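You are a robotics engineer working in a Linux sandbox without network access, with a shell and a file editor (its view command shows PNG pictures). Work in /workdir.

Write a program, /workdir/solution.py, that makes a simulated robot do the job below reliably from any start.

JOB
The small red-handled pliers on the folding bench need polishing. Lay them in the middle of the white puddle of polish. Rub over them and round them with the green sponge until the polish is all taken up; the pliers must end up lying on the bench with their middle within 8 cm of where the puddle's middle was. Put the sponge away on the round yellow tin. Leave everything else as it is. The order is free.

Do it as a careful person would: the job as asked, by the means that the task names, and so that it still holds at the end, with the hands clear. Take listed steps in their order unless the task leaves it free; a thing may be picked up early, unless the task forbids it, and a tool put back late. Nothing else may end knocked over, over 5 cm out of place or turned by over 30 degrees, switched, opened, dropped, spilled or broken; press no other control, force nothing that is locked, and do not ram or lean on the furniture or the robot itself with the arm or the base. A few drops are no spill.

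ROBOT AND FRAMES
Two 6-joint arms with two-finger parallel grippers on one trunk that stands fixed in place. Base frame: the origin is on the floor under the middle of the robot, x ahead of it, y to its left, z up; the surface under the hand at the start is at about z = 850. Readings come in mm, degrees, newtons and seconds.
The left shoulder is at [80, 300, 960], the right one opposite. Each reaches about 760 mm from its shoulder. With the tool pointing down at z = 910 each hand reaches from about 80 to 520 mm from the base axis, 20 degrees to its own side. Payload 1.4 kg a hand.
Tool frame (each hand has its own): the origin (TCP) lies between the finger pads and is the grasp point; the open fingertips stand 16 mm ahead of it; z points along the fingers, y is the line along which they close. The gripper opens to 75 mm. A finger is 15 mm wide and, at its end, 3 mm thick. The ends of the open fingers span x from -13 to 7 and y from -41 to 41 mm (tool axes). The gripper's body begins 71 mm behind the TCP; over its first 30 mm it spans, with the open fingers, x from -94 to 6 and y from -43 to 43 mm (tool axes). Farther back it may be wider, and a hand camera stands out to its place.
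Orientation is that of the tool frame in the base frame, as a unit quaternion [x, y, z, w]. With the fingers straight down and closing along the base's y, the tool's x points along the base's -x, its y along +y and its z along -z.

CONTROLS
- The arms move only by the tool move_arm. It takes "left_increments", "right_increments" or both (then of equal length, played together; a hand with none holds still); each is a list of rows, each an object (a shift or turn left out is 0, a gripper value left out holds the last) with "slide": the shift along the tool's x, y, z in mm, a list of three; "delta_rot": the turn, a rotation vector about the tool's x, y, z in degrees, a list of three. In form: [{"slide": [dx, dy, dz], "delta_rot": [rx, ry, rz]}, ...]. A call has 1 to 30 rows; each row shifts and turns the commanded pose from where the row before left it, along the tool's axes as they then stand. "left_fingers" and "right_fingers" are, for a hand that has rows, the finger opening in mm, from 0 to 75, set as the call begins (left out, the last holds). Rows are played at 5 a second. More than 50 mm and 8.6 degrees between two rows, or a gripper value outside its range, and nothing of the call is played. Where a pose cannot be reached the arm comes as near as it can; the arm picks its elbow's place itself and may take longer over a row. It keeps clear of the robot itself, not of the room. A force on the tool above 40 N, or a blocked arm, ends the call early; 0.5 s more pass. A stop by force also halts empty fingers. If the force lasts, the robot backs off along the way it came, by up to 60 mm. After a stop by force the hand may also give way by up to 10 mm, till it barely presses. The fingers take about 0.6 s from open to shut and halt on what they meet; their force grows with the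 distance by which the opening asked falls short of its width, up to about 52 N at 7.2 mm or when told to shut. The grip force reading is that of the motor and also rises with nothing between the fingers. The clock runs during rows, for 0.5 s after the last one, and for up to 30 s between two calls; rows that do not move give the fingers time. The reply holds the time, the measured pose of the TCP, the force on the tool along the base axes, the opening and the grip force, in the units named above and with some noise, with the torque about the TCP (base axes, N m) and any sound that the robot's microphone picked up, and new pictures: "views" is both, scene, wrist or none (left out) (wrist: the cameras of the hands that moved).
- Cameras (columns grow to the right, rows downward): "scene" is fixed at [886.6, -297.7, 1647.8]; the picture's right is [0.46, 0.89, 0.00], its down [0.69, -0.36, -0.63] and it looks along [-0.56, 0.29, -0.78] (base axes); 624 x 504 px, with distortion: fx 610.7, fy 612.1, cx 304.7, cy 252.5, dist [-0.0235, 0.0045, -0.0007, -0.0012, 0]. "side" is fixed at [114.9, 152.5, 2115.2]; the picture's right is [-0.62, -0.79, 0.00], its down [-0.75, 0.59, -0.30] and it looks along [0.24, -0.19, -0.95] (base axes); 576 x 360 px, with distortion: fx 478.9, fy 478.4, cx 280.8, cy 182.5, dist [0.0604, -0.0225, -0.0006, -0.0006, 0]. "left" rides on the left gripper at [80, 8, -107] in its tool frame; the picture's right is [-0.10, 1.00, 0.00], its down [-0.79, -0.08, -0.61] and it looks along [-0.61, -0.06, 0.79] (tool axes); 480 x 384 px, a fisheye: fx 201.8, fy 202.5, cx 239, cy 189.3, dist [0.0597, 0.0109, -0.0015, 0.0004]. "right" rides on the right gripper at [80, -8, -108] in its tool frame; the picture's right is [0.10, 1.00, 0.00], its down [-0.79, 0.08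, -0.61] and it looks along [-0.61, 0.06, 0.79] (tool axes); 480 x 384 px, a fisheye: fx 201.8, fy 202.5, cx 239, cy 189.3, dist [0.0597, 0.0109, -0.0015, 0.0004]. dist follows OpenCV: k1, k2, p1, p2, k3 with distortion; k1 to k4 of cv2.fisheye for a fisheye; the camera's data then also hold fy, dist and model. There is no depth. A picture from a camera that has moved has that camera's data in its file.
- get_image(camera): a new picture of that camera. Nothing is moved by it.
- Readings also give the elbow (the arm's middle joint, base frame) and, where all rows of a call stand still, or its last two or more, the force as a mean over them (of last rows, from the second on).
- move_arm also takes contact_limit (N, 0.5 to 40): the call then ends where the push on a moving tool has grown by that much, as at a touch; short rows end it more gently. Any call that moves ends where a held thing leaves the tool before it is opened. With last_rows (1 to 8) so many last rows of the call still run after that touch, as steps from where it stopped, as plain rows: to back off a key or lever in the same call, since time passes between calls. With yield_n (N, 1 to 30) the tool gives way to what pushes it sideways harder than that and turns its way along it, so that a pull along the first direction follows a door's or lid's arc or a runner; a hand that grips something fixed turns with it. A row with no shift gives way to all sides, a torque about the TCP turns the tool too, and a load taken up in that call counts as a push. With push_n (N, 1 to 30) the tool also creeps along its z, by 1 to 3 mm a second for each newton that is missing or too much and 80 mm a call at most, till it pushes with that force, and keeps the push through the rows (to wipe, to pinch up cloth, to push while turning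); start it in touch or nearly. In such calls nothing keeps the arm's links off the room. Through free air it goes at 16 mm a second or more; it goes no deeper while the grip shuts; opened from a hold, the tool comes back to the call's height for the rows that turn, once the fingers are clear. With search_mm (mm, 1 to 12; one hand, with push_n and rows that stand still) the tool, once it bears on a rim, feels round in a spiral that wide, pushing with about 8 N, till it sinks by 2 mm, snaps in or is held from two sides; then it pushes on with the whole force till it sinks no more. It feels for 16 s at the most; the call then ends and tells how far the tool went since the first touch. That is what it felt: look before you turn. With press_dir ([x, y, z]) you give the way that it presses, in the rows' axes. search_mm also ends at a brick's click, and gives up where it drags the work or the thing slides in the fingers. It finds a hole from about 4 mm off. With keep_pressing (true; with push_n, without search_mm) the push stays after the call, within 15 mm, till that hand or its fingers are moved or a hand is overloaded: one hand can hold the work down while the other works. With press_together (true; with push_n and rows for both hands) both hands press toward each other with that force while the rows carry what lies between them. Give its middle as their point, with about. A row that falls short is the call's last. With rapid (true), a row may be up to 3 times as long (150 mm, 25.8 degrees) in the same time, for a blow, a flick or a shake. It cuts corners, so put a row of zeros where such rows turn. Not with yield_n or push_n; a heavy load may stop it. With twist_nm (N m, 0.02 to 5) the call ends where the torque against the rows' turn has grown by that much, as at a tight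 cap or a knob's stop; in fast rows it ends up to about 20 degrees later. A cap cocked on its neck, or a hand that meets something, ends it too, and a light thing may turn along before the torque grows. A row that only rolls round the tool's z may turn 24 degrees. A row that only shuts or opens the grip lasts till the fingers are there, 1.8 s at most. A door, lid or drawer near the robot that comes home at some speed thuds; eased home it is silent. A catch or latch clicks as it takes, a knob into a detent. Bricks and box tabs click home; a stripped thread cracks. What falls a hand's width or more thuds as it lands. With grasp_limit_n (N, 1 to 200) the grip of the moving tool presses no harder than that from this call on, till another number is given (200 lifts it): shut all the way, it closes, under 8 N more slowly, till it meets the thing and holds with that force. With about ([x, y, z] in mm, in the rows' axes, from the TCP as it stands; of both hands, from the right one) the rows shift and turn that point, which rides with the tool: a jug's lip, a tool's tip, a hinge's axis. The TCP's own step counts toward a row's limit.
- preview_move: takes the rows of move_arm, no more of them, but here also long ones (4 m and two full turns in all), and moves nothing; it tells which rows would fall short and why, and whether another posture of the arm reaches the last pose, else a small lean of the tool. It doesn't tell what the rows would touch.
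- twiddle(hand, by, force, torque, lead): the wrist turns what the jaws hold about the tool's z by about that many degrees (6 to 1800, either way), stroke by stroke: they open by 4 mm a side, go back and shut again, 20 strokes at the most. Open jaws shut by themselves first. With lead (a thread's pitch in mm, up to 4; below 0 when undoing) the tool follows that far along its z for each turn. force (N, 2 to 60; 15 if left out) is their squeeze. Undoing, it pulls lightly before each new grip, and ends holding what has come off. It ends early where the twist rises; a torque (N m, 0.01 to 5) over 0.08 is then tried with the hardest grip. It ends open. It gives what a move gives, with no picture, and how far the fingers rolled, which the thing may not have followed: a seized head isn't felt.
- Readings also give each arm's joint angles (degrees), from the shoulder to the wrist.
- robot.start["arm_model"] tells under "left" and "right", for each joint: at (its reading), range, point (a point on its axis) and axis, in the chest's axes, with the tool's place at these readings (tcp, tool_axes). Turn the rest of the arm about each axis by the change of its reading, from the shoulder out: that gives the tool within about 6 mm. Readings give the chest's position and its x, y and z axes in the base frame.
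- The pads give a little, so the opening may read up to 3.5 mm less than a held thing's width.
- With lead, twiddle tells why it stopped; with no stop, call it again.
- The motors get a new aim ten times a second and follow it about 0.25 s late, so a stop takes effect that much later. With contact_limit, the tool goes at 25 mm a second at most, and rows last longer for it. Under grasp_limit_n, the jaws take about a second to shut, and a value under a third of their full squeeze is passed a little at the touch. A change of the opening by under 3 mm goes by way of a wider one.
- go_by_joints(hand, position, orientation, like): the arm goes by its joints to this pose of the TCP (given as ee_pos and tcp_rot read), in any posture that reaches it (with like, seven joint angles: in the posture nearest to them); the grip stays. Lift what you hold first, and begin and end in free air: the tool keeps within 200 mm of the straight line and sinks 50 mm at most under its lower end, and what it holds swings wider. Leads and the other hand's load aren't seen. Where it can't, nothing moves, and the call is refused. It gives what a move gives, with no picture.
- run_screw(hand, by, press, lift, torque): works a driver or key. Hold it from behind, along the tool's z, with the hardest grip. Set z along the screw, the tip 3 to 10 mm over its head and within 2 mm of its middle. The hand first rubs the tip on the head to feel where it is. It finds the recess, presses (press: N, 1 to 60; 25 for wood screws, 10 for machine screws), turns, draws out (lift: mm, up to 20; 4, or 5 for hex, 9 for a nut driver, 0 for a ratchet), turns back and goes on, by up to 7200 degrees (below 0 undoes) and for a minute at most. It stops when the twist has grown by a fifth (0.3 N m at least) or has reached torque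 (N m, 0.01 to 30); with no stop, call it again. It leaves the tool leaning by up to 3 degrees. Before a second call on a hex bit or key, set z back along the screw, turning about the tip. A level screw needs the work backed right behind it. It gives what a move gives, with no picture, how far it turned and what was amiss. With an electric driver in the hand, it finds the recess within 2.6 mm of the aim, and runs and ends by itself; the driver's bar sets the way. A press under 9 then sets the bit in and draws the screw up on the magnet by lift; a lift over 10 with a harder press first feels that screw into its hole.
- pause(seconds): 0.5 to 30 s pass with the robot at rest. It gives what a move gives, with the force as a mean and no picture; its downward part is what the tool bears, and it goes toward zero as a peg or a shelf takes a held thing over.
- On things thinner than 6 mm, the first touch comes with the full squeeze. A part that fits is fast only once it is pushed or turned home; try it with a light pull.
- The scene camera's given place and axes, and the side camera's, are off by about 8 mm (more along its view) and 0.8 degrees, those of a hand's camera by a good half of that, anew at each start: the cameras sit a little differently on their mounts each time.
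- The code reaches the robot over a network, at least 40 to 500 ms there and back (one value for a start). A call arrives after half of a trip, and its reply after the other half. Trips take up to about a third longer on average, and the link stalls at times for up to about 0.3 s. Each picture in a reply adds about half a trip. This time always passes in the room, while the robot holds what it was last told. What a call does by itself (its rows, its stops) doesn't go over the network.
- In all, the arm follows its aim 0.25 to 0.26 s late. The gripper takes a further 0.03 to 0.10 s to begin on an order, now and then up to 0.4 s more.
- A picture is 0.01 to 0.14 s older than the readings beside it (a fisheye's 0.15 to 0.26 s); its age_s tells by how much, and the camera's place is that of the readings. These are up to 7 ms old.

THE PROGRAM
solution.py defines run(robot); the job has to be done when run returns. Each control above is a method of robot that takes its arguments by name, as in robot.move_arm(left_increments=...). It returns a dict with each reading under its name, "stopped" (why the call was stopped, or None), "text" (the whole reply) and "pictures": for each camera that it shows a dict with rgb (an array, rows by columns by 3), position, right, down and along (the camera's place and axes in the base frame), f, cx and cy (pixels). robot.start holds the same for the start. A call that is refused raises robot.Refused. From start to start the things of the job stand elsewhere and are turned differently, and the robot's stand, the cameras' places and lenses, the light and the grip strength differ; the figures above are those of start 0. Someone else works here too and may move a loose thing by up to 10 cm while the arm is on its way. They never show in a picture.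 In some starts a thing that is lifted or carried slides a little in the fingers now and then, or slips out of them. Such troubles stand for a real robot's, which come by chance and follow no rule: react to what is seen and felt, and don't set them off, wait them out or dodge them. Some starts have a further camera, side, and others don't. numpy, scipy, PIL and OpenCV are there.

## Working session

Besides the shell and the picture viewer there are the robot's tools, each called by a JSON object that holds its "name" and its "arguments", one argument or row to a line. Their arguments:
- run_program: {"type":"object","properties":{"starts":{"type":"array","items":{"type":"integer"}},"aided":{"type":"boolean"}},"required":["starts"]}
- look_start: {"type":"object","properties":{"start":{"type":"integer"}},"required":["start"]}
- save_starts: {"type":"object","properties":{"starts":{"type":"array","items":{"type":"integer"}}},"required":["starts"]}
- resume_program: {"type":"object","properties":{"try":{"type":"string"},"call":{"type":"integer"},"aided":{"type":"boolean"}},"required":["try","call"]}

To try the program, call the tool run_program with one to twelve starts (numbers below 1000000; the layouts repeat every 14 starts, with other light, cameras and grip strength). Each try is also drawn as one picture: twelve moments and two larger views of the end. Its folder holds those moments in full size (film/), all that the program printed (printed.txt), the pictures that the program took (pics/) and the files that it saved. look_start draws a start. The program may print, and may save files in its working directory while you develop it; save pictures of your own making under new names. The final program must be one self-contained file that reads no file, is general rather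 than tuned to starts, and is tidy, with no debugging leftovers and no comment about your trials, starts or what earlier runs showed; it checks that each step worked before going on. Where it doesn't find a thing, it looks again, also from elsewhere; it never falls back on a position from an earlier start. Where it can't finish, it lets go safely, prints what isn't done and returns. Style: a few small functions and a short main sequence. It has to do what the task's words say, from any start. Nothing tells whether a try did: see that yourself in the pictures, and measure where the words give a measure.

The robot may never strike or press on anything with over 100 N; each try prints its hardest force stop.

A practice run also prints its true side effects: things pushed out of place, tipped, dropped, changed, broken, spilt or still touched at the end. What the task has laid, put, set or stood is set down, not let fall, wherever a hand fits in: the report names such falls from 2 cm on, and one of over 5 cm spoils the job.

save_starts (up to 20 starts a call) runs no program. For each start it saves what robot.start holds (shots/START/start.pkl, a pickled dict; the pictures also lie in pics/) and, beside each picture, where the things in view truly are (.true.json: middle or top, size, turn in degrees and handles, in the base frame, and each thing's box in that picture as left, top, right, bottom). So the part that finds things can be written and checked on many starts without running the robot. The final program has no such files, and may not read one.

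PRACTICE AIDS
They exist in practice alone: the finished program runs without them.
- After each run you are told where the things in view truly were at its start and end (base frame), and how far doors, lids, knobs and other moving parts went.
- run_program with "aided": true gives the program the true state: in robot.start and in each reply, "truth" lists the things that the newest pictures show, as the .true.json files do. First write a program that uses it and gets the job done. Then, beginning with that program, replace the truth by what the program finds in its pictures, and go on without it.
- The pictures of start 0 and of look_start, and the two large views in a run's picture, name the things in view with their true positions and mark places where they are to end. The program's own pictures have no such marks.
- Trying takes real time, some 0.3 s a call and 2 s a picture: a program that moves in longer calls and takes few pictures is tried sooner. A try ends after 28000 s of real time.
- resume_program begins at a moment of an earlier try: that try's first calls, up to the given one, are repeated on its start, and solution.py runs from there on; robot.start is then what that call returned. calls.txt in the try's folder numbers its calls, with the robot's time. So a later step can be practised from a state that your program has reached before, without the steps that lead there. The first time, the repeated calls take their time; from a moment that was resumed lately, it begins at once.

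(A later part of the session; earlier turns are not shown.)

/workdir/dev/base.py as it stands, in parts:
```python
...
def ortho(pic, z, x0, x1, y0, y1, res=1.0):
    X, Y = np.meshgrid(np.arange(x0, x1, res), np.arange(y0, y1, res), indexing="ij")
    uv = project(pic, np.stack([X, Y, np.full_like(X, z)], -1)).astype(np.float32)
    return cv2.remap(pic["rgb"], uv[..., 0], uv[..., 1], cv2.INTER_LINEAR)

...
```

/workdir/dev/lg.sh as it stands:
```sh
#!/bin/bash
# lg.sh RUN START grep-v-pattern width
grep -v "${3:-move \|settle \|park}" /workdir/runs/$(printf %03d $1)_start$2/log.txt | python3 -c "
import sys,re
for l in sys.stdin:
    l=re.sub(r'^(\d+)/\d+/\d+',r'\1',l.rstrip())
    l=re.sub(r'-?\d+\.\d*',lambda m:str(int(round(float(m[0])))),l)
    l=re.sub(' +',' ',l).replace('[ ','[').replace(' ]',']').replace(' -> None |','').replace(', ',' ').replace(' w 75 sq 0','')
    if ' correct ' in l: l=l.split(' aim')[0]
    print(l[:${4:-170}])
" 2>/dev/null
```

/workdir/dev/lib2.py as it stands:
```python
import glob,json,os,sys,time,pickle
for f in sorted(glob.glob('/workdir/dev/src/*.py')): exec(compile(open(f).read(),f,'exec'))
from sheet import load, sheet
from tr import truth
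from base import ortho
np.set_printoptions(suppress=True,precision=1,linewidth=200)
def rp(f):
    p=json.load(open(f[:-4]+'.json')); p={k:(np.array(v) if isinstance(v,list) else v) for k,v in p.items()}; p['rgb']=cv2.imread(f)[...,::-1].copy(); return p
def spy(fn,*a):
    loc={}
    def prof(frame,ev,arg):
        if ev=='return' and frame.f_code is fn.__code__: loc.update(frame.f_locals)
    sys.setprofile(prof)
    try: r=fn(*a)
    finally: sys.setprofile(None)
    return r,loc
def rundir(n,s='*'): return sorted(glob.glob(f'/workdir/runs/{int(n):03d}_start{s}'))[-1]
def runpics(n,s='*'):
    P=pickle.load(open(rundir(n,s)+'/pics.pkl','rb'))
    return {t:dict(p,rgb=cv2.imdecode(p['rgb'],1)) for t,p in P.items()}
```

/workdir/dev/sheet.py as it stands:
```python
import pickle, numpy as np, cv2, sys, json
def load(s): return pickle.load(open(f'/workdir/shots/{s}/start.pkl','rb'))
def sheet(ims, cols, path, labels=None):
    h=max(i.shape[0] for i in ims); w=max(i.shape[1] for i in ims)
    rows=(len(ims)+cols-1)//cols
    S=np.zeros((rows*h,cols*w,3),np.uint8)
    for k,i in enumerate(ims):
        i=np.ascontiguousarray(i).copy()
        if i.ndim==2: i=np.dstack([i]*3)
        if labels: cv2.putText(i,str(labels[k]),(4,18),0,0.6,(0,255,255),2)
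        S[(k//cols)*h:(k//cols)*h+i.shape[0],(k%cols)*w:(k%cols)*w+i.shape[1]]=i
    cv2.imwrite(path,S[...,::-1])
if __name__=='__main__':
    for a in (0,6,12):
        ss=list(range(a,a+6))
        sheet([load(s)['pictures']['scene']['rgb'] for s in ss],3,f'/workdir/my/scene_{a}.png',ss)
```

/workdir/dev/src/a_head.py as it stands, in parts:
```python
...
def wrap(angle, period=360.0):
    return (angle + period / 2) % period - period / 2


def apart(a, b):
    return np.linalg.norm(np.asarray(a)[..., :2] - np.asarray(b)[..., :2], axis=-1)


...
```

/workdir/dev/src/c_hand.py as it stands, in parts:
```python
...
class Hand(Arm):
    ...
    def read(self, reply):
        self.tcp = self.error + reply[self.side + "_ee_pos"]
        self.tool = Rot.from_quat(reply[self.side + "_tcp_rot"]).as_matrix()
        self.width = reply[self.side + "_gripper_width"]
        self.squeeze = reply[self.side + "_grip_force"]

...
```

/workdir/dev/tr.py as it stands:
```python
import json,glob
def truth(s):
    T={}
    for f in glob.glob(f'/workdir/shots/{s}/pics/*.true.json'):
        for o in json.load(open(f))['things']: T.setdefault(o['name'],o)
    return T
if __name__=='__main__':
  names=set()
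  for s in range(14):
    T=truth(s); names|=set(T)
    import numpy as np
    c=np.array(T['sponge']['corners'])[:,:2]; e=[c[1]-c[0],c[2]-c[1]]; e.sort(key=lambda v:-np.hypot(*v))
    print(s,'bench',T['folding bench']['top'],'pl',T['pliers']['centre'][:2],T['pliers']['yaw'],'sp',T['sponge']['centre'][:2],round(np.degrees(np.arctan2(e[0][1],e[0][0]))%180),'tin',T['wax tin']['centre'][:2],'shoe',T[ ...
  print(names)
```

```bash
cd /workdir/dev; ./lg.sh 16 13 "park\|settle\|move\|TRUE wax\|TRUE sp\|retire\|stand\|find_s\|find_tin\|find_pu\|find_po" 120 | head -24; for s in 2 12; do ./lg.sh 16 $s "park\|settle\|move\|TRUE wax\|TRUE sp\|retire\|stand" 120 | grep -B7 '!! take'; done; for s in 0 10; do echo S$s; ./lg.sh 16 $s "park\|settle\|move\|TRUE wax" 70 | sed -n '/wipe_up/,/put_sp/p' | grep "find_polish\| rub \|find_pliers" | sed 's/find_polish <[0-9]*_//; s/> cells[0-9]* -> cells/=/; s/find_pliers <[0-9a-z_]*> ->//; s/^[0-9]* //' | paste -s -d' ' | sed 's/rub/\nrub/g' | cut -c1-160; done
```

```text
0 survey
1 TRUE pliers [532 -227 858] [36 1]
7 find_pliers <7_scene> -> ([531 -215 858],35,0)
10 lay_pliers
11 find_pliers <11_scene> -> ([531 -215 858],36,0)
11 plan_pliers [531 -215 858] 36 0 -> (right,(25,7,0,30,0),-27)
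11 take_pliers right (25,7,0,30,0) [531 -215 858] 36
14 look right -> <14_right> | aim [510 -230 935 36 30 0] lag [-1 -2 8] F [-1 0 2] cam [-2 -4 4]
14 find_pliers <14_right> -> ([522 -219 854],35,0)
14 correct right [9 3 4]
15 TRUE pliers [528 -274 858] [32 1]
16 TRUE pliers [521 -293 858] [23 1]
16 look right -> <16_right> | aim [510 -230 907 35 30 0] lag [1 0 6] F [1 0 2] cam [-2 -4 4]
16 find_pliers <16_right> -> ([426 -298 864],-118,64)
16 !! take_pliers: the pliers are not where they were seen
17 lay_pliers
18 find_pliers <18_scene> -> ([517 -269 858],10,28)
18 plan_pliers [517 -269 858] 10 28 -> (right,(-15,7,0,40,0),-27)
18 take_pliers right (-15,7,0,40,0) [517 -269 858] 10
21 look right -> <21_right> | aim [532 -266 935 10 40 0] lag [0 0 7] F [0 0 2] cam [-2 -4 4]
21 find_pliers <21_right> -> ([435 -298 864],-129,42)
21 !! take_pliers: the pliers are not where they were seen
22 lay_pliers
23 find_pliers <23_scene> -> ([518 -269 858],10,28)
11 take_pliers right (25,7,0,40,0) [556 -181 858] 39
14 look right -> <14_right> | aim [537 -197 935 39 40 0] lag [1 -1 6] F [-2 -1 2] cam [1 -1 -1]
14 find_pliers <14_right> -> ([532 -176 860],42,0)
14 correct right [24 -5 -2]
15 TRUE pliers [597 -209 858] [79 1]
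16 look right -> <16_right> | aim [537 -198 907 42 40 0] lag [0 -3 -5] F [4 0 0] cam [1 0 -1]
16 find_pliers <16_right> -> None
16 !! take_pliers: the pliers are not where they were seen
11 plan_pliers [407 -88 858] -81 1 -> (right,(25,7,180,40,0),178)
11 take_pliers right (25,7,180,40,0) [407 -88 858] -81
14 look right -> <14_right> | aim [403 -63 935 99 40 0] lag [2 -2 5] F [1 1 2] cam [0 3 6]
14 find_pliers <14_right> -> ([418 -91 860],-77,0)
14 correct right [-12 3 -2]
16 look right -> <16_right> | aim [401 -64 907 103 40 0] lag [-2 -1 2] F [-3 0 0] cam [0 2 6]
16 find_pliers <16_right> -> None
16 !! take_pliers: the pliers are not where they were seen
S0
 ([562 -186 858],-50,1) left=344 scene=292 side=295 
rub ((8,81),(8,-7),(8,1),(35,1),(-35,1),(35,12),(-35,12),(35,1))  ([540 -212 858],-40,0) left=215 scene=126 side=99 
rub ((10,34),(10,-22),(10,-14),(33,-14),(-37,-14),(33,-4),(-37,-4),  ([529 -223 858],-40,0) left=168 scene=56 side=71 
rub ((9,30),(9,-25),(9,-17),(35,-17),(-35,-17),(35,-7),(-35,-7),(35  ([526 -228 858],-40,0) left=144 scene=8 side=14 
rub ((10,30),(10,-25),(10,-17),(35,-17),(-35,-17),(35,-7),(-35,-7)  ([526 -229 858],-41,0) left=111 scene=0 side=0 
rub ((12,30),(12,-27),(12,-19),(34,-19),(-36,-19),(34,-7),(-36,-7)  ([525 -232 858],-41,0) left=114 scene=0 side=0 
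rub ((13,30),(13,-32),(13,-24),(35,-24),(-35,-24),(35,-7),(-35,-7)  ([523 -235 858],-41,0) left=96 scene=0 side=0 
rub ((13,30),(13,-37),(13,-29),(36,-29),(-34,-29),(36,-7),(-34,-7)  ([520 -239 858],-41,0) left=61 scene=0 side=0 
rub ((15,30),(15,-42),(15,-34),(36,-34),(-34,-34),(36,-7),(-34,-7)  ([519 -242 858],-41,0) left=0 scene=0 side=0 
rub ((16,30),(16,-7),(16,1),(35,1),(-35,1),(35,18),(-35,18),(35,1)  ([519 -242 858],-41,0) left=0 scene=0 side=0
S10
 ([498 -39 858],160,0) left=190 scene=262 side=321 
rub ((-9,85),(-9,-7),(-9,1),(37,1),(-33,1),(37,22),(-33,22),(37,1))  ([504 -101 858],159,0) left=140 scene=0 side=30 
rub ((21,30),(21,-16),(21,-8),(49,-8),(-21,-8),(49,2),(-21,2),(49,-  ([513 -111 858],151,0) left=61 scene=0 side=0 
rub ((30,30),(30,-22),(30,-14),(59,-14),(-11,-14),(59,-4),(-11,-4),  ([520 -121 858],149,0) left=17 scene=0 side=0 
rub ((30,30),(30,-25),(30,-17),(60,-17),(-10,-17),(60,-7),(-10,-7)  ([526 -127 858],149,0) left=24 scene=0 side=0 
rub ((30,30),(30,-27),(30,-19),(60,-19),(-10,-19),(60,-7),(-10,-7)  ([525 -128 858],150,0) left=18 scene=0 side=0 
rub ((30,30),(30,-32),(30,-24),(60,-24),(-10,-24),(60,-7),(-10,-7)  ([527 -132 858],151,0) left=21 scene=0 side=0 
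rub ((30,30),(30,-37),(30,-29),(60,-29),(-10,-29),(60,-7),(-10,-7)  ([529 -136 858],152,0) left=8 scene=0 side=0 
rub ((30,30),(30,-42),(30,-34),(60,-34),(-10,-34),(60,-7),(-10,-7)  ([533 -141 858],151,0) left=0 scene=0 side=0 
rub ((30,30),(30,-7),(30,1),(35,1),(-35,1),(35,18),(-35,18),(35,1)  ([533 -141 858],151,0) left=0 scene=0 side=0
```

```bash
cd /workdir/dev; python3 - <<'E'
from lib2 import *
ims=[];lab=[]
P=runpics(16,13)
for k in ('21_right',): ims.append(P[k]['rgb']); lab.append('13 '+k)
ims.append(cv2.resize(ortho(P['18_scene'],858,400,640,-430,-130,1),(480,384))); lab.append('13 scene')
ims.append(runpics(16,12)['16_right']['rgb']); lab.append('12')
for s,idx in ((0,(1,4,7)),(10,(1,2,5))):
    P=runpics(16,s); L=open(rundir(16,s)+'/log.txt').read()
    import re
    ks=re.findall(r'find_polish <(\d+_left)>',L)
    for i in idx: ims.append(P[ks[i]]['rgb']); lab.append(f'{s} {ks[i]}')
ims=[im if i==1 else cv2.resize(im[:256,80:400],(480,384)) for i,im in enumerate(ims)]
sheet([cv2.resize(i,(400,320)) for i in ims],3,'/workdir/my/a.png',lab)
E
```

```text
(no output)
```

View /workdir/my/a.png

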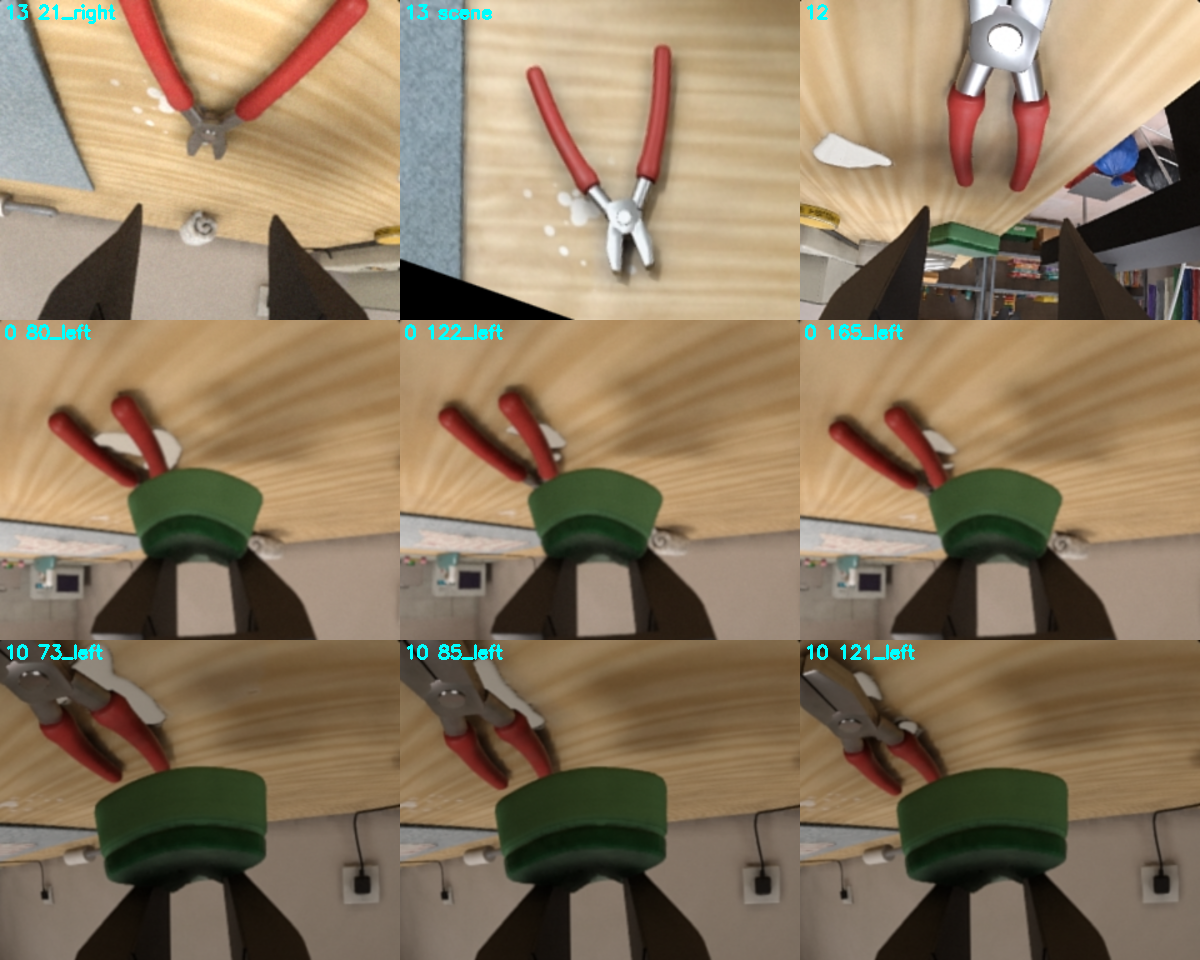

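```bash
cd /workdir/dev; cat > ends.py <<'E'
from lib2 import *
ims=[];lab=[]
for d in [d for n in sys.argv[1:] for d in sorted(glob.glob(f'/workdir/runs/{int(n):03d}_start*'))]:
    s=int(d.split('start')[1]); P=runpics(d.split('/')[-1][:3],s)
    x,y={0:(570,-160),8:(570,-10),9:(520,40)}.get(s%14,(520,-60) if s%14 in (3,4,5,10,13) else (520,-10))
    k=[k for k in P if k.endswith('scene')][-1]
    ims.append(ortho(P[k],850,x-110,x+110,y-150,y+100,0.85)); lab.append(d.split('/')[-1])
sheet(ims,5,'/workdir/my/a.png',lab)
E
python3 ends.py 16 13
```

```text
(no output)
```

View /workdir/my/a.png

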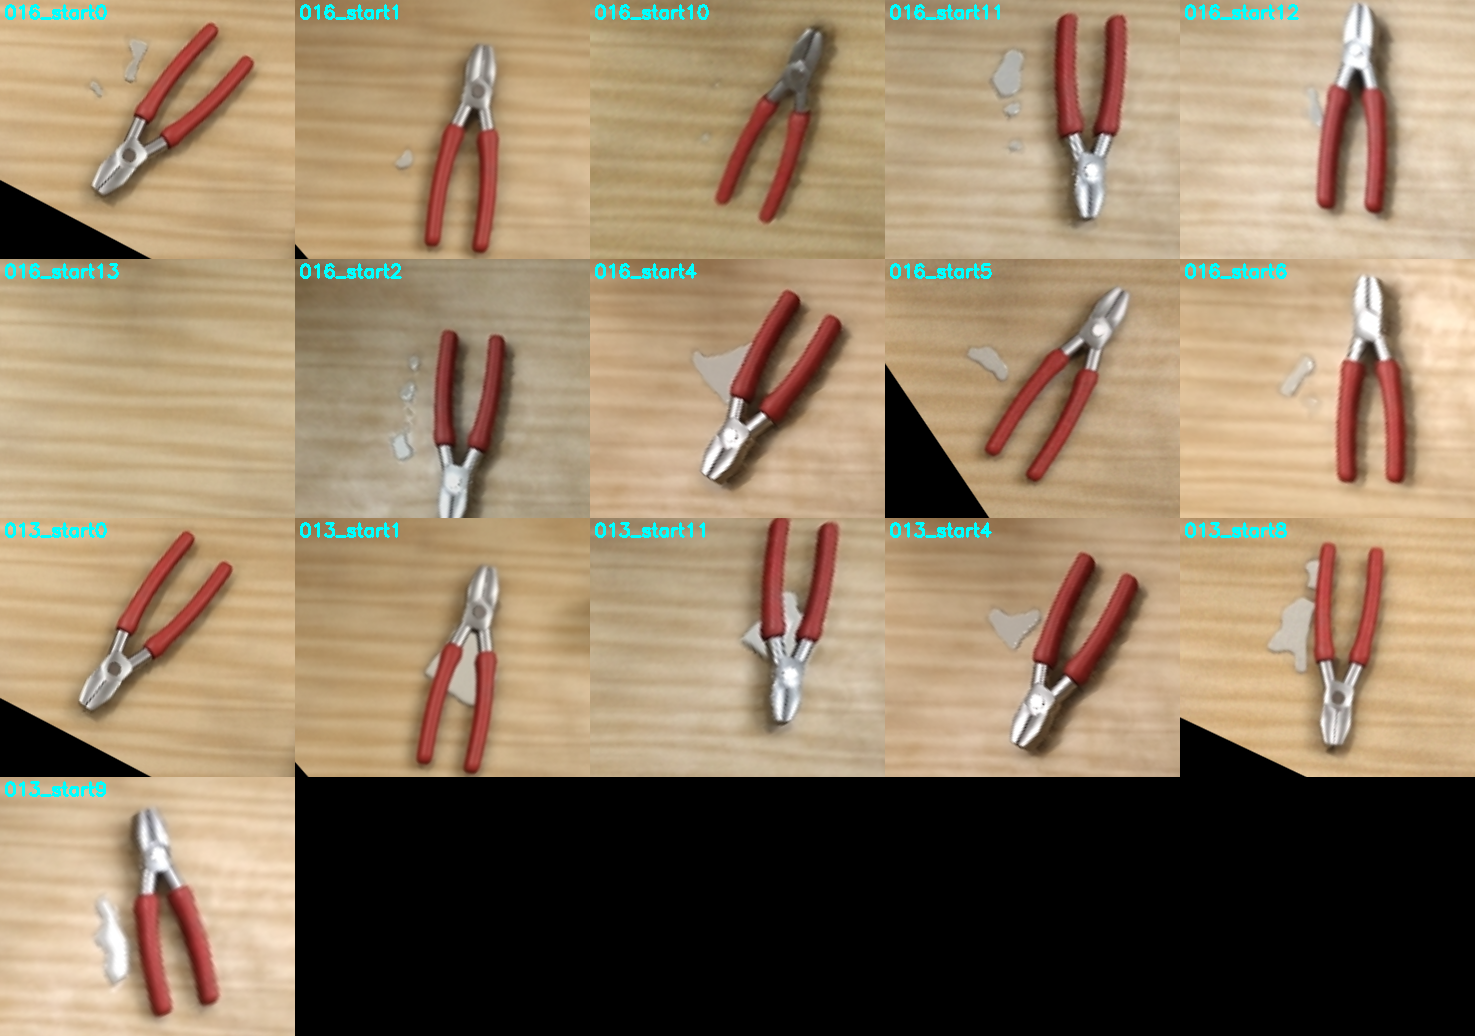

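```bash
cd /workdir/dev; cat > rounds.py <<'E'
from lib2 import *
import re
ims=[];lab=[]; n=int(sys.argv[1]); N=int(sys.argv[2])
for s in map(int,sys.argv[3:]):
    P=runpics(n,s); L=open(rundir(n,s)+'/log.txt').read()
    x,y={0:(570,-160),8:(570,-10),9:(520,40)}.get(s%14,(520,-60) if s%14 in (3,4,5,10,13) else (520,-10))
    ks=list(dict.fromkeys(re.findall(r'find_polish <(\d+_scene)>',L)))[:N-1]+[[k for k in P if k.endswith('scene')][-1]]
    for i in range(N):
        im=ortho(P[ks[min(i,len(ks)-1)]],850,x-95,x+95,y-135,y+75,0.95)
        ims.append(im if i<len(ks) else im*0); lab.append(f'{s} {ks[i]}' if i<len(ks) else '')
sheet(ims,N,'/workdir/my/a.png',lab)
E
python3 rounds.py 16 6 13 4 11 6
```

```text
(no output)
```

View /workdir/my/a.png

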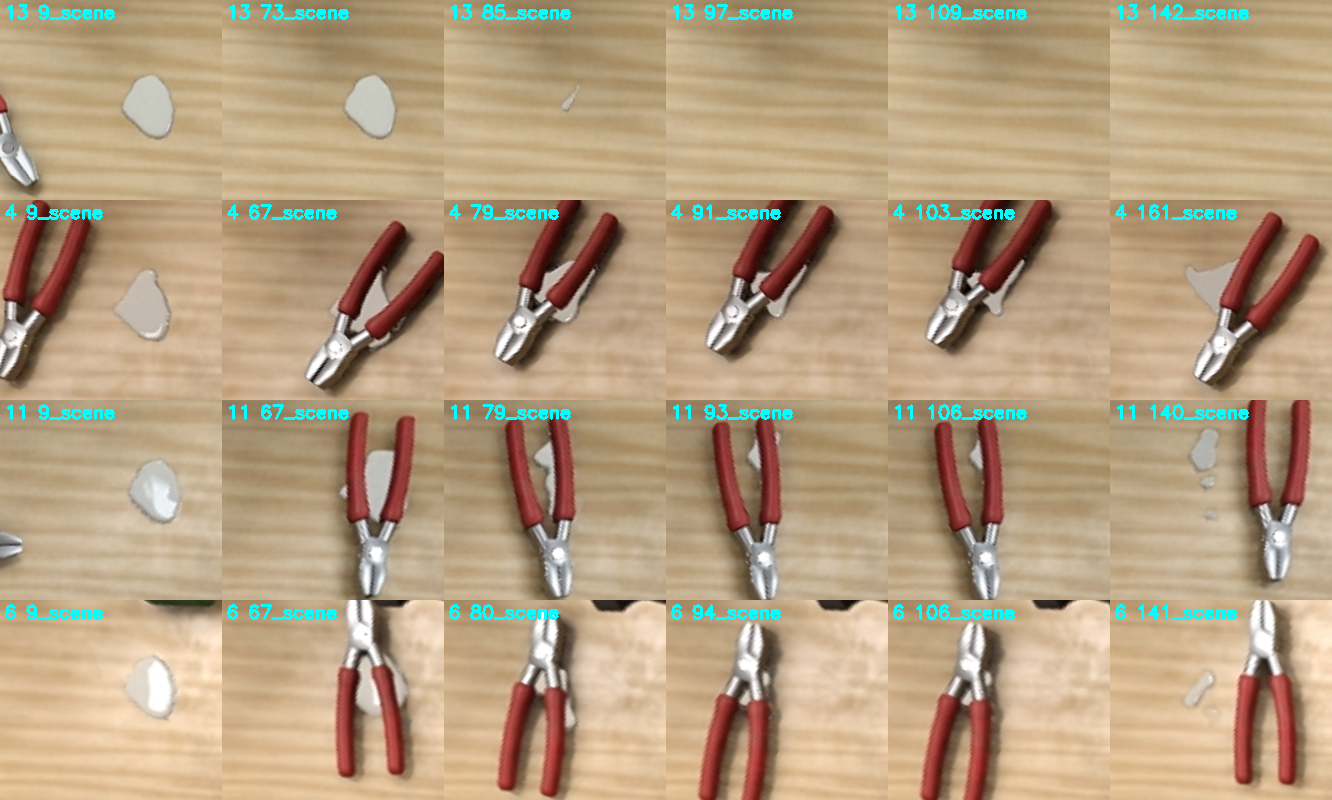

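```bash
cd /workdir/dev; cat > t_wr.py <<'E'
from lib2 import *
import re
ims=[];lab=[];S=[]; t0=time.time()
for d in [d for n in sys.argv[1:] for d in sorted(glob.glob(f'/workdir/runs/{int(n):03d}_start*'))]:
    s=int(d.split('start')[1]); n=d.split('/')[-1][:3]; P=runpics(n,s); t=None; c=0
    for l in open(d+'/log.txt'):
        if m:=re.search(r'TRUE pliers \[(.*?)\] \[(.*?),',l): t=np.array(m[1].split(','),float),float(m[2])
        if m:=re.search(r'find_pliers <(\d+_(right|left))>',l):
            c+=1
            if c>7: break
            p=P[m[1]]; r,v=spy(find_pliers,p); b=v['best']; sc=-v['misfit'](b) if b is not None else 0; S.append(sc)
            if r is None or sc<0.7 or abs(wrap(r[1]+r[2]/2-t[1]))>8 or apart(r[0],t[0])>32:
                print(n,s,m[1],'%.2f'%sc,b,t,['%.2f'%v['misfit'](f) for f in v['fits']])
                im=ortho(p,858,t[0][0]-150,t[0][0]+150,t[0][1]-150,t[0][1]+150,1.2); ims.append(im); lab.append(f'{s} {m[1]}')
print(len(S),np.percentile(S,[0,5,25,50,100]).round(2).tolist(),time.time()-t0)
if ims: sheet(ims[:12],6,'/workdir/my/a.png',lab[:12])
E
python3 t_wr.py 16 13
```

```text
016 12 16_right 0.67 [414.4 -86.4 293.9  21.6  -1.9   1. ] (array([409., -93., 858.]), -79.0) ['-0.36', '-0.67']
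016 12 23_right 0.67 [413.9 -91.6 294.   21.6   2.8  -0.5] (array([409., -93., 858.]), -79.0) ['-0.43', '-0.67']
016 13 16_right 0.80 [ 416.6 -270.6  155.2   25.4    8.7    2. ] (array([ 521., -293.,  858.]), 23.0) ['-0.80', '-0.71']
016 13 21_right 0.85 [ 420.5 -299.3  231.3   41.1    6.7    1.4] (array([ 521., -293.,  858.]), 23.0) ['-0.83', '-0.85']
016 13 26_right 0.84 [ 419.9 -299.8  233.4   44.4    5.7    1.8] (array([ 521., -293.,  858.]), 23.0) ['-0.83', '-0.84']
016 13 31_right 0.85 [ 419.9 -300.7  231.4   40.4    6.5    1.7] (array([ 521., -293.,  858.]), 23.0) ['-0.83', '-0.85']
016 13 46_right 0.85 [ 417.1 -299.3  235.    48.1    6.3    1.9] (array([ 521., -293.,  858.]), 23.0) ['-0.83', '-0.85']
016 13 52_right 0.84 [ 416.7 -298.6  237.9   53.2    5.7    1.9] (array([ 521., -293.,  858.]), 23.0) ['-0.83', '-0.84']
016 2 16_right 0.47 [ 629.1 -192.4   46.6   40.2    2.4   -4.4] (array([ 597., -209.,  858.]), 79.0) ['-0.47', '-0.45']
77 [0.47, 0.83, 0.95, 1.01, 1.11] 42.65896677970886
```

View /workdir/my/a.png

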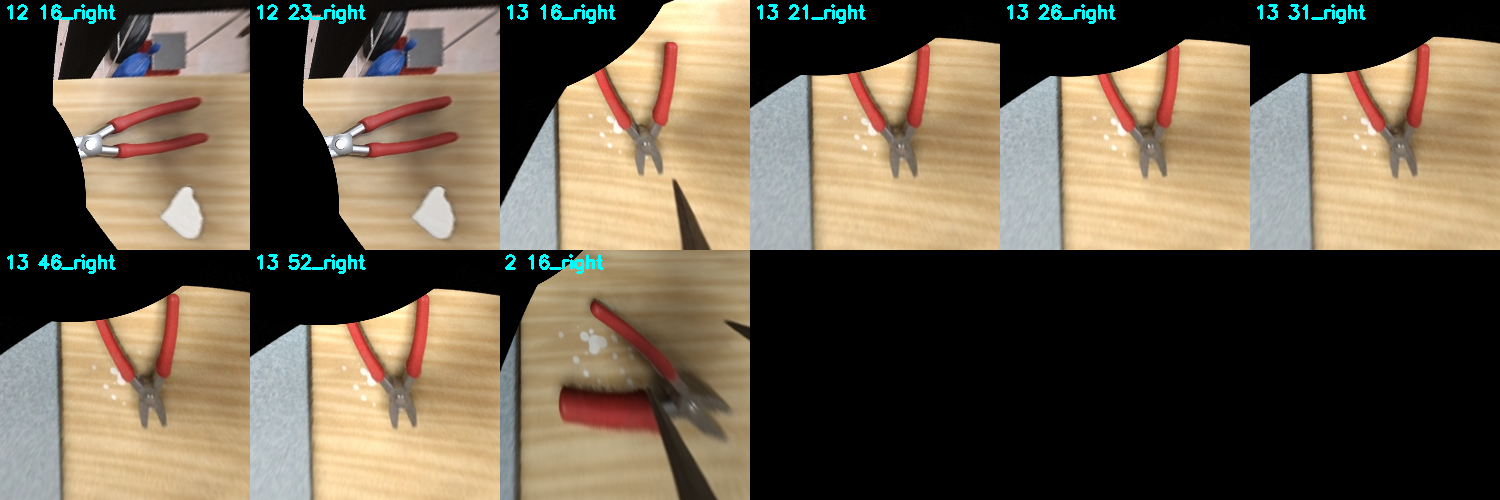

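```bash
cd /workdir/dev; cat src/a_head.py src/b_see.py
```

```text
"""Lay the pliers in the polish, rub it up with the sponge, put the sponge on the tin.

The fixed cameras tell where the things lie; each hand sets its readings right by what its
own camera shows of them. One hand works at a time. Units: mm, degrees, newtons.
"""
from itertools import product
from typing import NamedTuple

import cv2
import numpy as np
from scipy import ndimage as ndi
from scipy.optimize import least_squares, minimize
from scipy.spatial.transform import Rotation as Rot

BENCH = 850.0
SPONGE_SIZE = (96.0, 66.0, 32.0)
TIN_RADIUS, TIN_HEIGHT = 40.0, 18.0
PLIERS_HEIGHT = 16.0
FINGERTIPS = np.array([[7.0, -39.0, 14.5], [7.0, 39.0, 14.5]])  # open, in the tool frame
WOOD = np.array([210.0, 170.0, 120.0])  # pictures are balanced to give the bench this colour
CELL = 2.0  # side of a cell of the plan view
GRID = np.stack(np.meshgrid(np.arange(260, 820, CELL), np.arange(-500, 500, CELL), indexing="ij"), -1)
UP = np.array([0.0, 0.0, 1.0])
STILL = {"slide": [0, 0, 0]}


class Failed(Exception):
    """A step did not work."""


# ---------------------------------------------------------------- geometry

def at(point, z):
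    return np.array([point[0], point[1], z])


def heading(yaw):
    return np.array([np.cos(np.radians(yaw)), np.sin(np.radians(yaw)), 0.0])


def bearing(vector):
    return np.degrees(np.arctan2(vector[1], vector[0]))


def wrap(angle, period=360.0):
    return (angle + period / 2) % period - period / 2


def apart(a, b):
    return np.linalg.norm(np.asarray(a)[..., :2] - np.asarray(b)[..., :2], axis=-1)


def attitude(yaw, pitch, lean):
    """Tool axes: from straight down, the fingers pitch forward toward yaw and lean to its left."""
    return Rot.from_euler("ZXY", [yaw, lean, 180 - pitch], degrees=True).as_matrix()


def raised(pose, by):
    return pose + [0, 0, by, 0, 0, 0]


class Grip(NamedTuple):
    """How a hand takes a thing: the TCP behind and above its middle, and the hand's angles to it."""
    back: float
    above: float
    turn: float
    pitch: float
    lean: float = 0.0

    def pose(self, middle, yaw):
        """The hand's pose (x, y, z, yaw, pitch, lean) when the thing lies so."""
        return np.r_[middle - self.back * heading(yaw) + self.above * UP, yaw + self.turn, self.pitch, self.lean]


# ---------------------------------------------------------------- seeing

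def project(pic, points):
    """Pixels at which points of the base frame show in a picture."""
    d, k = points - pic["position"], pic["dist"]
    x, y, z = d @ pic["right"], d @ pic["down"], d @ pic["along"]
    if pic["model"] == "fisheye":
        r = np.hypot(x, y) + 1e-9
        t = np.arctan2(r, z)
        s = t * np.polyval([*k[3::-1], 1], t * t) / r
        u, v = x * s, y * s
    else:
        x, y = x / np.maximum(z, 1), y / np.maximum(z, 1)
        r2 = np.minimum(x * x + y * y, 1.5)
        s = np.polyval([k[4], k[1], k[0], 1], r2)
        u = x * s + 2 * k[2] * x * y + k[3] * (r2 + 2 * x * x)
        v = y * s + 2 * k[3] * x * y + k[2] * (r2 + 2 * y * y)
    return np.stack([pic["f"] * u + pic["cx"], pic["fy"] * v + pic["cy"]], -1)


def rays(pic, pixels):
    """Directions in the base frame along which pixels look."""
    lens = np.array([[pic["f"], 0, pic["cx"]], [0, pic["fy"], pic["cy"]], [0, 0, 1]])
    undo = cv2.fisheye.undistortPoints if pic["model"] == "fisheye" else cv2.undistortPoints
    n = undo(np.array(pixels, float).reshape(-1, 1, 2), lens, np.array(pic["dist"], float))[:, 0]
    d = n[:, :1] * pic["right"] + n[:, 1:] * pic["down"] + pic["along"]
    return d / np.linalg.norm(d, axis=1, keepdims=True)


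def sample(plane, points):
    """Values of a plan-view array at points of the bench."""
    cells = (np.asarray(points)[..., :2] - GRID[0, 0]) / CELL
    return ndi.map_coordinates(plane, np.moveaxis(np.atleast_2d(cells), -1, 0), output=float, order=1, mode="nearest")


def blobs(mask, least):
    """The connected parts of a mask that have at least so many cells."""
    labels, _ = ndi.label(mask)
    return [labels == i for i, n in enumerate(np.bincount(labels.ravel())) if i and n >= least]


def grown(mask, by):
    return ndi.distance_transform_edt(~mask) * CELL <= by if mask.any() else mask


def is_green(rgb):
    r, g, b = np.moveaxis(rgb, -1, 0)
    return (g > 1.06 * r + 3) & (g > 1.15 * b + 3)


def is_yellow(rgb):
    r, g, b = np.moveaxis(rgb, -1, 0)
    return (b < 0.58 * g) & (g > 0.75 * r) & (g < r)


def is_amber(rgb):
    r, g, b = np.moveaxis(rgb, -1, 0)
    return (b < 0.5 * g) & (g > 0.62 * r) & (g < 0.9 * r) & (r > 80)


class PlanView:
    """A picture redrawn from above at a height over the bench, and sorted by colour."""

    def __init__(self, pic, height=0.0):
        points = np.dstack([GRID, np.full(GRID.shape[:2], BENCH + height)])
        uv = project(pic, points).astype(np.float32)
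        self.seen = ((uv > 1) & (uv < np.array(pic["rgb"].shape[1::-1]) - 2)).all(-1)
        self.seen = ndi.binary_erosion(self.seen, iterations=5)
        if pic["model"] == "fisheye":
            self.seen &= apart(uv, [pic["cx"], pic["cy"]]) < 1.18 * pic["f"]
            self.seen &= apart(GRID, pic["position"]) < 4 * (pic["position"][2] - BENCH)
        rgb = cv2.remap(pic["rgb"], uv, None, cv2.INTER_LINEAR, borderMode=cv2.BORDER_REPLICATE)
        rgb = cv2.GaussianBlur(rgb.astype(np.float32), (0, 0), 0.6) + 1
        warm = self.seen & (rgb[..., 0] > 1.15 * rgb[..., 2]) & (rgb[..., 1] > np.maximum(1.1 * rgb[..., 2], 60))
        self.gain = WOOD / np.median(rgb[warm], axis=0) if warm.sum() > 200 else np.ones(3)
        rgb = rgb * self.gain
        r, g, b = np.moveaxis(rgb, -1, 0)
        self.light = np.log(g / WOOD[1])
        self.pale = np.log(b / r * WOOD[0] / WOOD[2])  # 0 on wood, above on white, below on yellow
        self.red = self.seen & (r > 1.8 * g) & (r > 50) & (g < 1.7 * b)
        self.green = self.seen & is_green(rgb)
        self.wood = self.seen & (abs(self.pale + 0.15) < 0.45) & (self.light > -1) & (abs(r / g - 1.3) < 0.25)

    def above_bench(self, plane):
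        """A plane of the view less what the bare bench round each cell has."""
        coarse = np.where(self.wood, plane, np.nan)[::4, ::4]
        if np.isnan(coarse).all():
            return plane
        nearest = ndi.distance_transform_edt(np.isnan(coarse), return_distances=False, return_indices=True)
        return plane - cv2.resize(ndi.median_filter(coarse[tuple(nearest)], 15), plane.shape[::-1])


def find_room(pics, own):
    """Plan view of how far it is to the nearest thing on the bench, leaving out those at the job's own places."""
    wood = np.any([PlanView(pic).wood for pic in pics], axis=0)
    edge = GRID[np.argmax(wood[:, 150:350].mean(1) > 0.6), 0, 0]
    clear = np.any([wood, GRID[..., 0] < edge + 25, *(apart(GRID, place) < 80 for place in own)], axis=0)
    return ndi.distance_transform_edt(~ndi.binary_opening(~clear, iterations=5)) * CELL


def find_puddle(pic):
    """Middle of the solid, sharp-edged white patch that has bare bench all round."""
    view = PlanView(pic)
    pale, light = view.above_bench(view.pale), view.above_bench(view.light)
    best, middle = 0.1, None
    for level in (0.12, 0.18, 0.26, 0.36):
        white = ndi.binary_opening(view.seen & (pale > level) & (light > -0.35), iterations=3)
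        for blob in blobs(white, 900 / CELL ** 2):
            if blob.sum() > 6000 / CELL ** 2 or ndi.distance_transform_edt(blob).max() * CELL < 15:
                continue
            ring = grown(blob, 10) & ~grown(blob, 4)
            score = np.percentile(pale[blob], 30) - np.percentile(pale[ring], 70) - 0.5 * light[blob].std()
            if score > best and view.wood[ring].mean() > 0.8 and np.percentile(light[ring], 20) > -0.3:
                best, middle = score, at(GRID[blob].mean(0), BENCH)
    return middle


def find_polish(pic, area):
    """The cells within an area of the plan view that show polish; none if something covers the bench there."""
    view = PlanView(pic)
    pale, light = view.above_bench(view.pale), view.above_bench(view.light)
    around = view.seen & grown(area, 20) & ~grown(area, 6)
    in_view = (view.wood | view.red | view.green)[around].sum() > 0.7 * around.sum()
    return ndi.binary_opening(in_view & area & view.seen & ~grown(view.green, 6) & (pale > 0.16) & (light > -0.4))


def find_tin(pic):
    """Middle of the lid: an even yellow disc of the tin's size inside a metal rim."""
    view = PlanView(pic, TIN_HEIGHT)
    cells = np.moveaxis(np.indices(GRID.shape[:2])[::-1], 0, -1).astype(np.float32)

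    def ring(plane, radius):
        shifts = [np.float32(radius / CELL * heading(a)[:2]) for a in range(0, 360, 15)]
        return np.array([cv2.remap(np.float32(plane), cells + s, None, cv2.INTER_LINEAR) for s in shifts])

    rim, lid = TIN_RADIUS - 1.5, TIN_RADIUS - 9
    pale, light = ring(view.pale, lid), ring(view.light, lid)
    step = ring(view.pale, rim) - pale + 0.5 * abs(ring(view.light, rim) - light)
    step *= ring(view.seen & ~view.red & ~view.green, lid) * (pale < 0.2) * (light > -0.7)
    score = np.percentile(step, 30, axis=0) * (view.pale < 0.2) * (view.light > -0.7)
    score -= np.median(abs(pale - view.pale), axis=0)
    peak = GRID[np.unravel_index(score.argmax(), score.shape)]
    if score.max() < 0.14:
        return None
    return at(GRID[(score > 0.8 * score.max()) & (apart(GRID, peak) < 12)].mean(0), BENCH + TIN_HEIGHT)


def pliers_shape(spread):
    """Points on the handles, just off them, and on the head; x runs from the middle to the jaws."""
    x = np.linspace(-80, 12, 13)
    line = x + 1j * np.interp(x, [-86, -50, -20, 0, 15], [20.5, 21, 19, 16.5, 14.5])
    ends, out = line[[0, -1] * 4], np.array([-1, 1] * 4)
    on = np.r_[line + 3j, line - 3j, ends + 2 * out]
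    off = np.r_[line + 11j, line[:-3] - 11j, ends + 10 * out]
    on, off = (45 + (p - 45) * np.exp(-0.5j * np.radians(spread)) for p in (on, off))
    head = np.arange(38, 80, 8) + 5j
    return [np.r_[p, p.conj()] for p in (on, off, head)]


def pliers_parts(middle, yaw, spread):
    """Points of the bench under the handles, and under the head, of pliers that lie so."""
    handles, _, head = (complex(*middle[:2]) + p * np.exp(1j * np.radians(yaw)) for p in pliers_shape(spread))
    return np.c_[handles.real, handles.imag], np.c_[head.real, head.imag]


def find_pliers(pic):
    """Middle of the pliers, the way their jaws point, and how far the handles are spread."""
    height = PLIERS_HEIGHT / 2
    view = PlanView(pic, height)
    metal = view.seen & ~view.red & ((view.pale > 0.25) | (view.light < -0.6))
    # How red or metallic each cell is; where the camera sees nothing, about what the pliers would give.
    planes = [ndi.gaussian_filter(np.where(view.seen, mask, unseen), 1.5)
              for mask, unseen in ((view.red, 0.75), (view.red, 0.15), (metal, 0.6))]
    foot, camera_height = complex(*pic["position"][:2]), pic["position"][2] - BENCH - height
    leeway, worst = (60, -0.55) if pic["model"] == "fisheye" else (2, -0.75)

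    def misfit(x):
        """For a middle, yaw and spread, and the height and slope that a misread camera pose lends them."""
        middle, shares = complex(*x[:2]), []
        for plane, part in zip(planes, pliers_shape(abs(x[3]))):
            reach = middle + part * np.exp(1j * np.radians(x[2])) - foot
            rise = x[4] + np.radians(x[5]) * (abs(reach) - abs(middle - foot))
            shown = foot + reach * camera_height / (camera_height - rise)
            shares.append(sample(plane, np.c_[shown.real, shown.imag]).mean())
        return np.dot(shares, (-1, 1, -0.3)) + (0.4 * x[4] / leeway) ** 2 + (x[5] / leeway) ** 2

    def refined(x, step):
        options = {"initial_simplex": np.vstack([x, x + step * np.eye(6)]), "xatol": 0.1, "fatol": 1e-3}
        return minimize(misfit, x, method="Nelder-Mead", options=options).x

    fits = []
    for blob in blobs(grown(ndi.binary_opening(view.red), 20), 1000):
        cells = GRID[blob & view.red]
        for half in (0, 180) if len(cells) * CELL ** 2 > 1000 else ():
            guesses = [[*(cells.mean(0) + 33 * heading(yaw)[:2]), yaw, spread, 0, 0]
                       for yaw in range(half, half + 180, 10) for spread in (0, 20, 40)]
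            fits.append(refined(refined(np.array(min(guesses, key=misfit)), 6), 4))
    best = min(fits, key=misfit, default=None)
    if best is None or misfit(best) > worst:
        return None
    return at(best, BENCH + height + best[4]), wrap(best[2]), abs(best[3])


def sponge_shape():
    """Points round the rounded corners of the sponge, about its middle."""
    half = np.array(SPONGE_SIZE) / 2
    corner = [at(half - 6, 0) + (6 - inset) * heading(a) + (half[2] - 2 + inset) * UP
              for a in (0, 30, 60, 90) for inset in (0, 2)]
    return np.vstack([np.array(corner) * signs for signs in product((-1, 1), repeat=3)])


def fit_solid(pic, outline, shape, height):
    """Fit a convex shape with its middle at about a height to the rays of an outline: middle, yaw, two tilts."""
    axis = outline.mean(0) / np.linalg.norm(outline.mean(0))
    across = np.cross(axis, pic["down"]) / np.linalg.norm(np.cross(axis, pic["down"]))
    ways = np.array([heading(a)[:2] @ [across, np.cross(axis, across)] for a in range(0, 360, 5)])

    def extent(d):
        return pic["f"] * (d @ ways.T / (d @ axis)[:, None]).max(0)

    def misfit(x):
        points = Rot.from_euler("zxy", x[3:], degrees=True).apply(shape) + x[:3]
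        return np.r_[(extent(points - pic["position"]) - seen) / 2, (x[2] - height) / leeway, x[4:] / leeway]

    seen, leeway = extent(outline) + 0.9, 4.5 if pic["model"] == "fisheye" else 0.5
    middle = pic["position"] + axis * (height - pic["position"][2]) / min(axis[2], -0.05)
    return min((least_squares(misfit, [*middle, yaw, 0, 0], loss="soft_l1", max_nfev=25)
                for yaw in (0, 60, 120)), key=lambda fit: fit.cost)


def find_solid(pic, colours, shape, height):
    """Middle, yaw and tilt of the patch of one of the colours whose outline fits a shape best."""
    rgb = cv2.GaussianBlur(pic["rgb"].astype(np.float32), (0, 0), 0.7) * PlanView(pic).gain
    best, found = 2.0 if pic["model"] == "fisheye" else 4.5, None
    masks = (ndi.binary_closing(ndi.binary_opening(has_colour(rgb)), iterations=5) for has_colour in colours)
    for blob in (blob for mask in masks for blob in sorted(blobs(mask, 150), key=np.sum)[-3:]):
        outline = max(cv2.findContours(np.uint8(blob), cv2.RETR_EXTERNAL, cv2.CHAIN_APPROX_NONE)[0], key=len)
        fit = fit_solid(pic, rays(pic, outline), shape, BENCH + height)
        error = 2 * np.sqrt(np.mean(fit.fun ** 2)) * np.linalg.norm(fit.x[:3] - pic["position"]) / pic["f"]
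        if error < best and (fit.x[:2] > GRID[0, 0]).all() and (fit.x[:2] < GRID[-1, -1]).all():
            best, found = error, (fit.x[:3], fit.x[3], Rot.from_euler("xy", fit.x[4:], degrees=True).as_matrix())
    return found


def find_sponge(pic, rest=0.0):
    """Middle, yaw and tilt of the sponge lying at a height over the bench. After use it can look yellow."""
    return find_solid(pic, (is_green, is_yellow), sponge_shape(), rest + SPONGE_SIZE[2] / 2)


def find_tin_closely(pic):
    """Middle of the lid, from the outline of the whole tin as a hand's camera sees it."""
    shape = [at(TIN_RADIUS * heading(a), z) for a in range(0, 360, 10) for z in (-TIN_HEIGHT, -1)]
    found = find_solid(pic, (is_amber,), shape, TIN_HEIGHT)
    return None if found is None else found[0]
```

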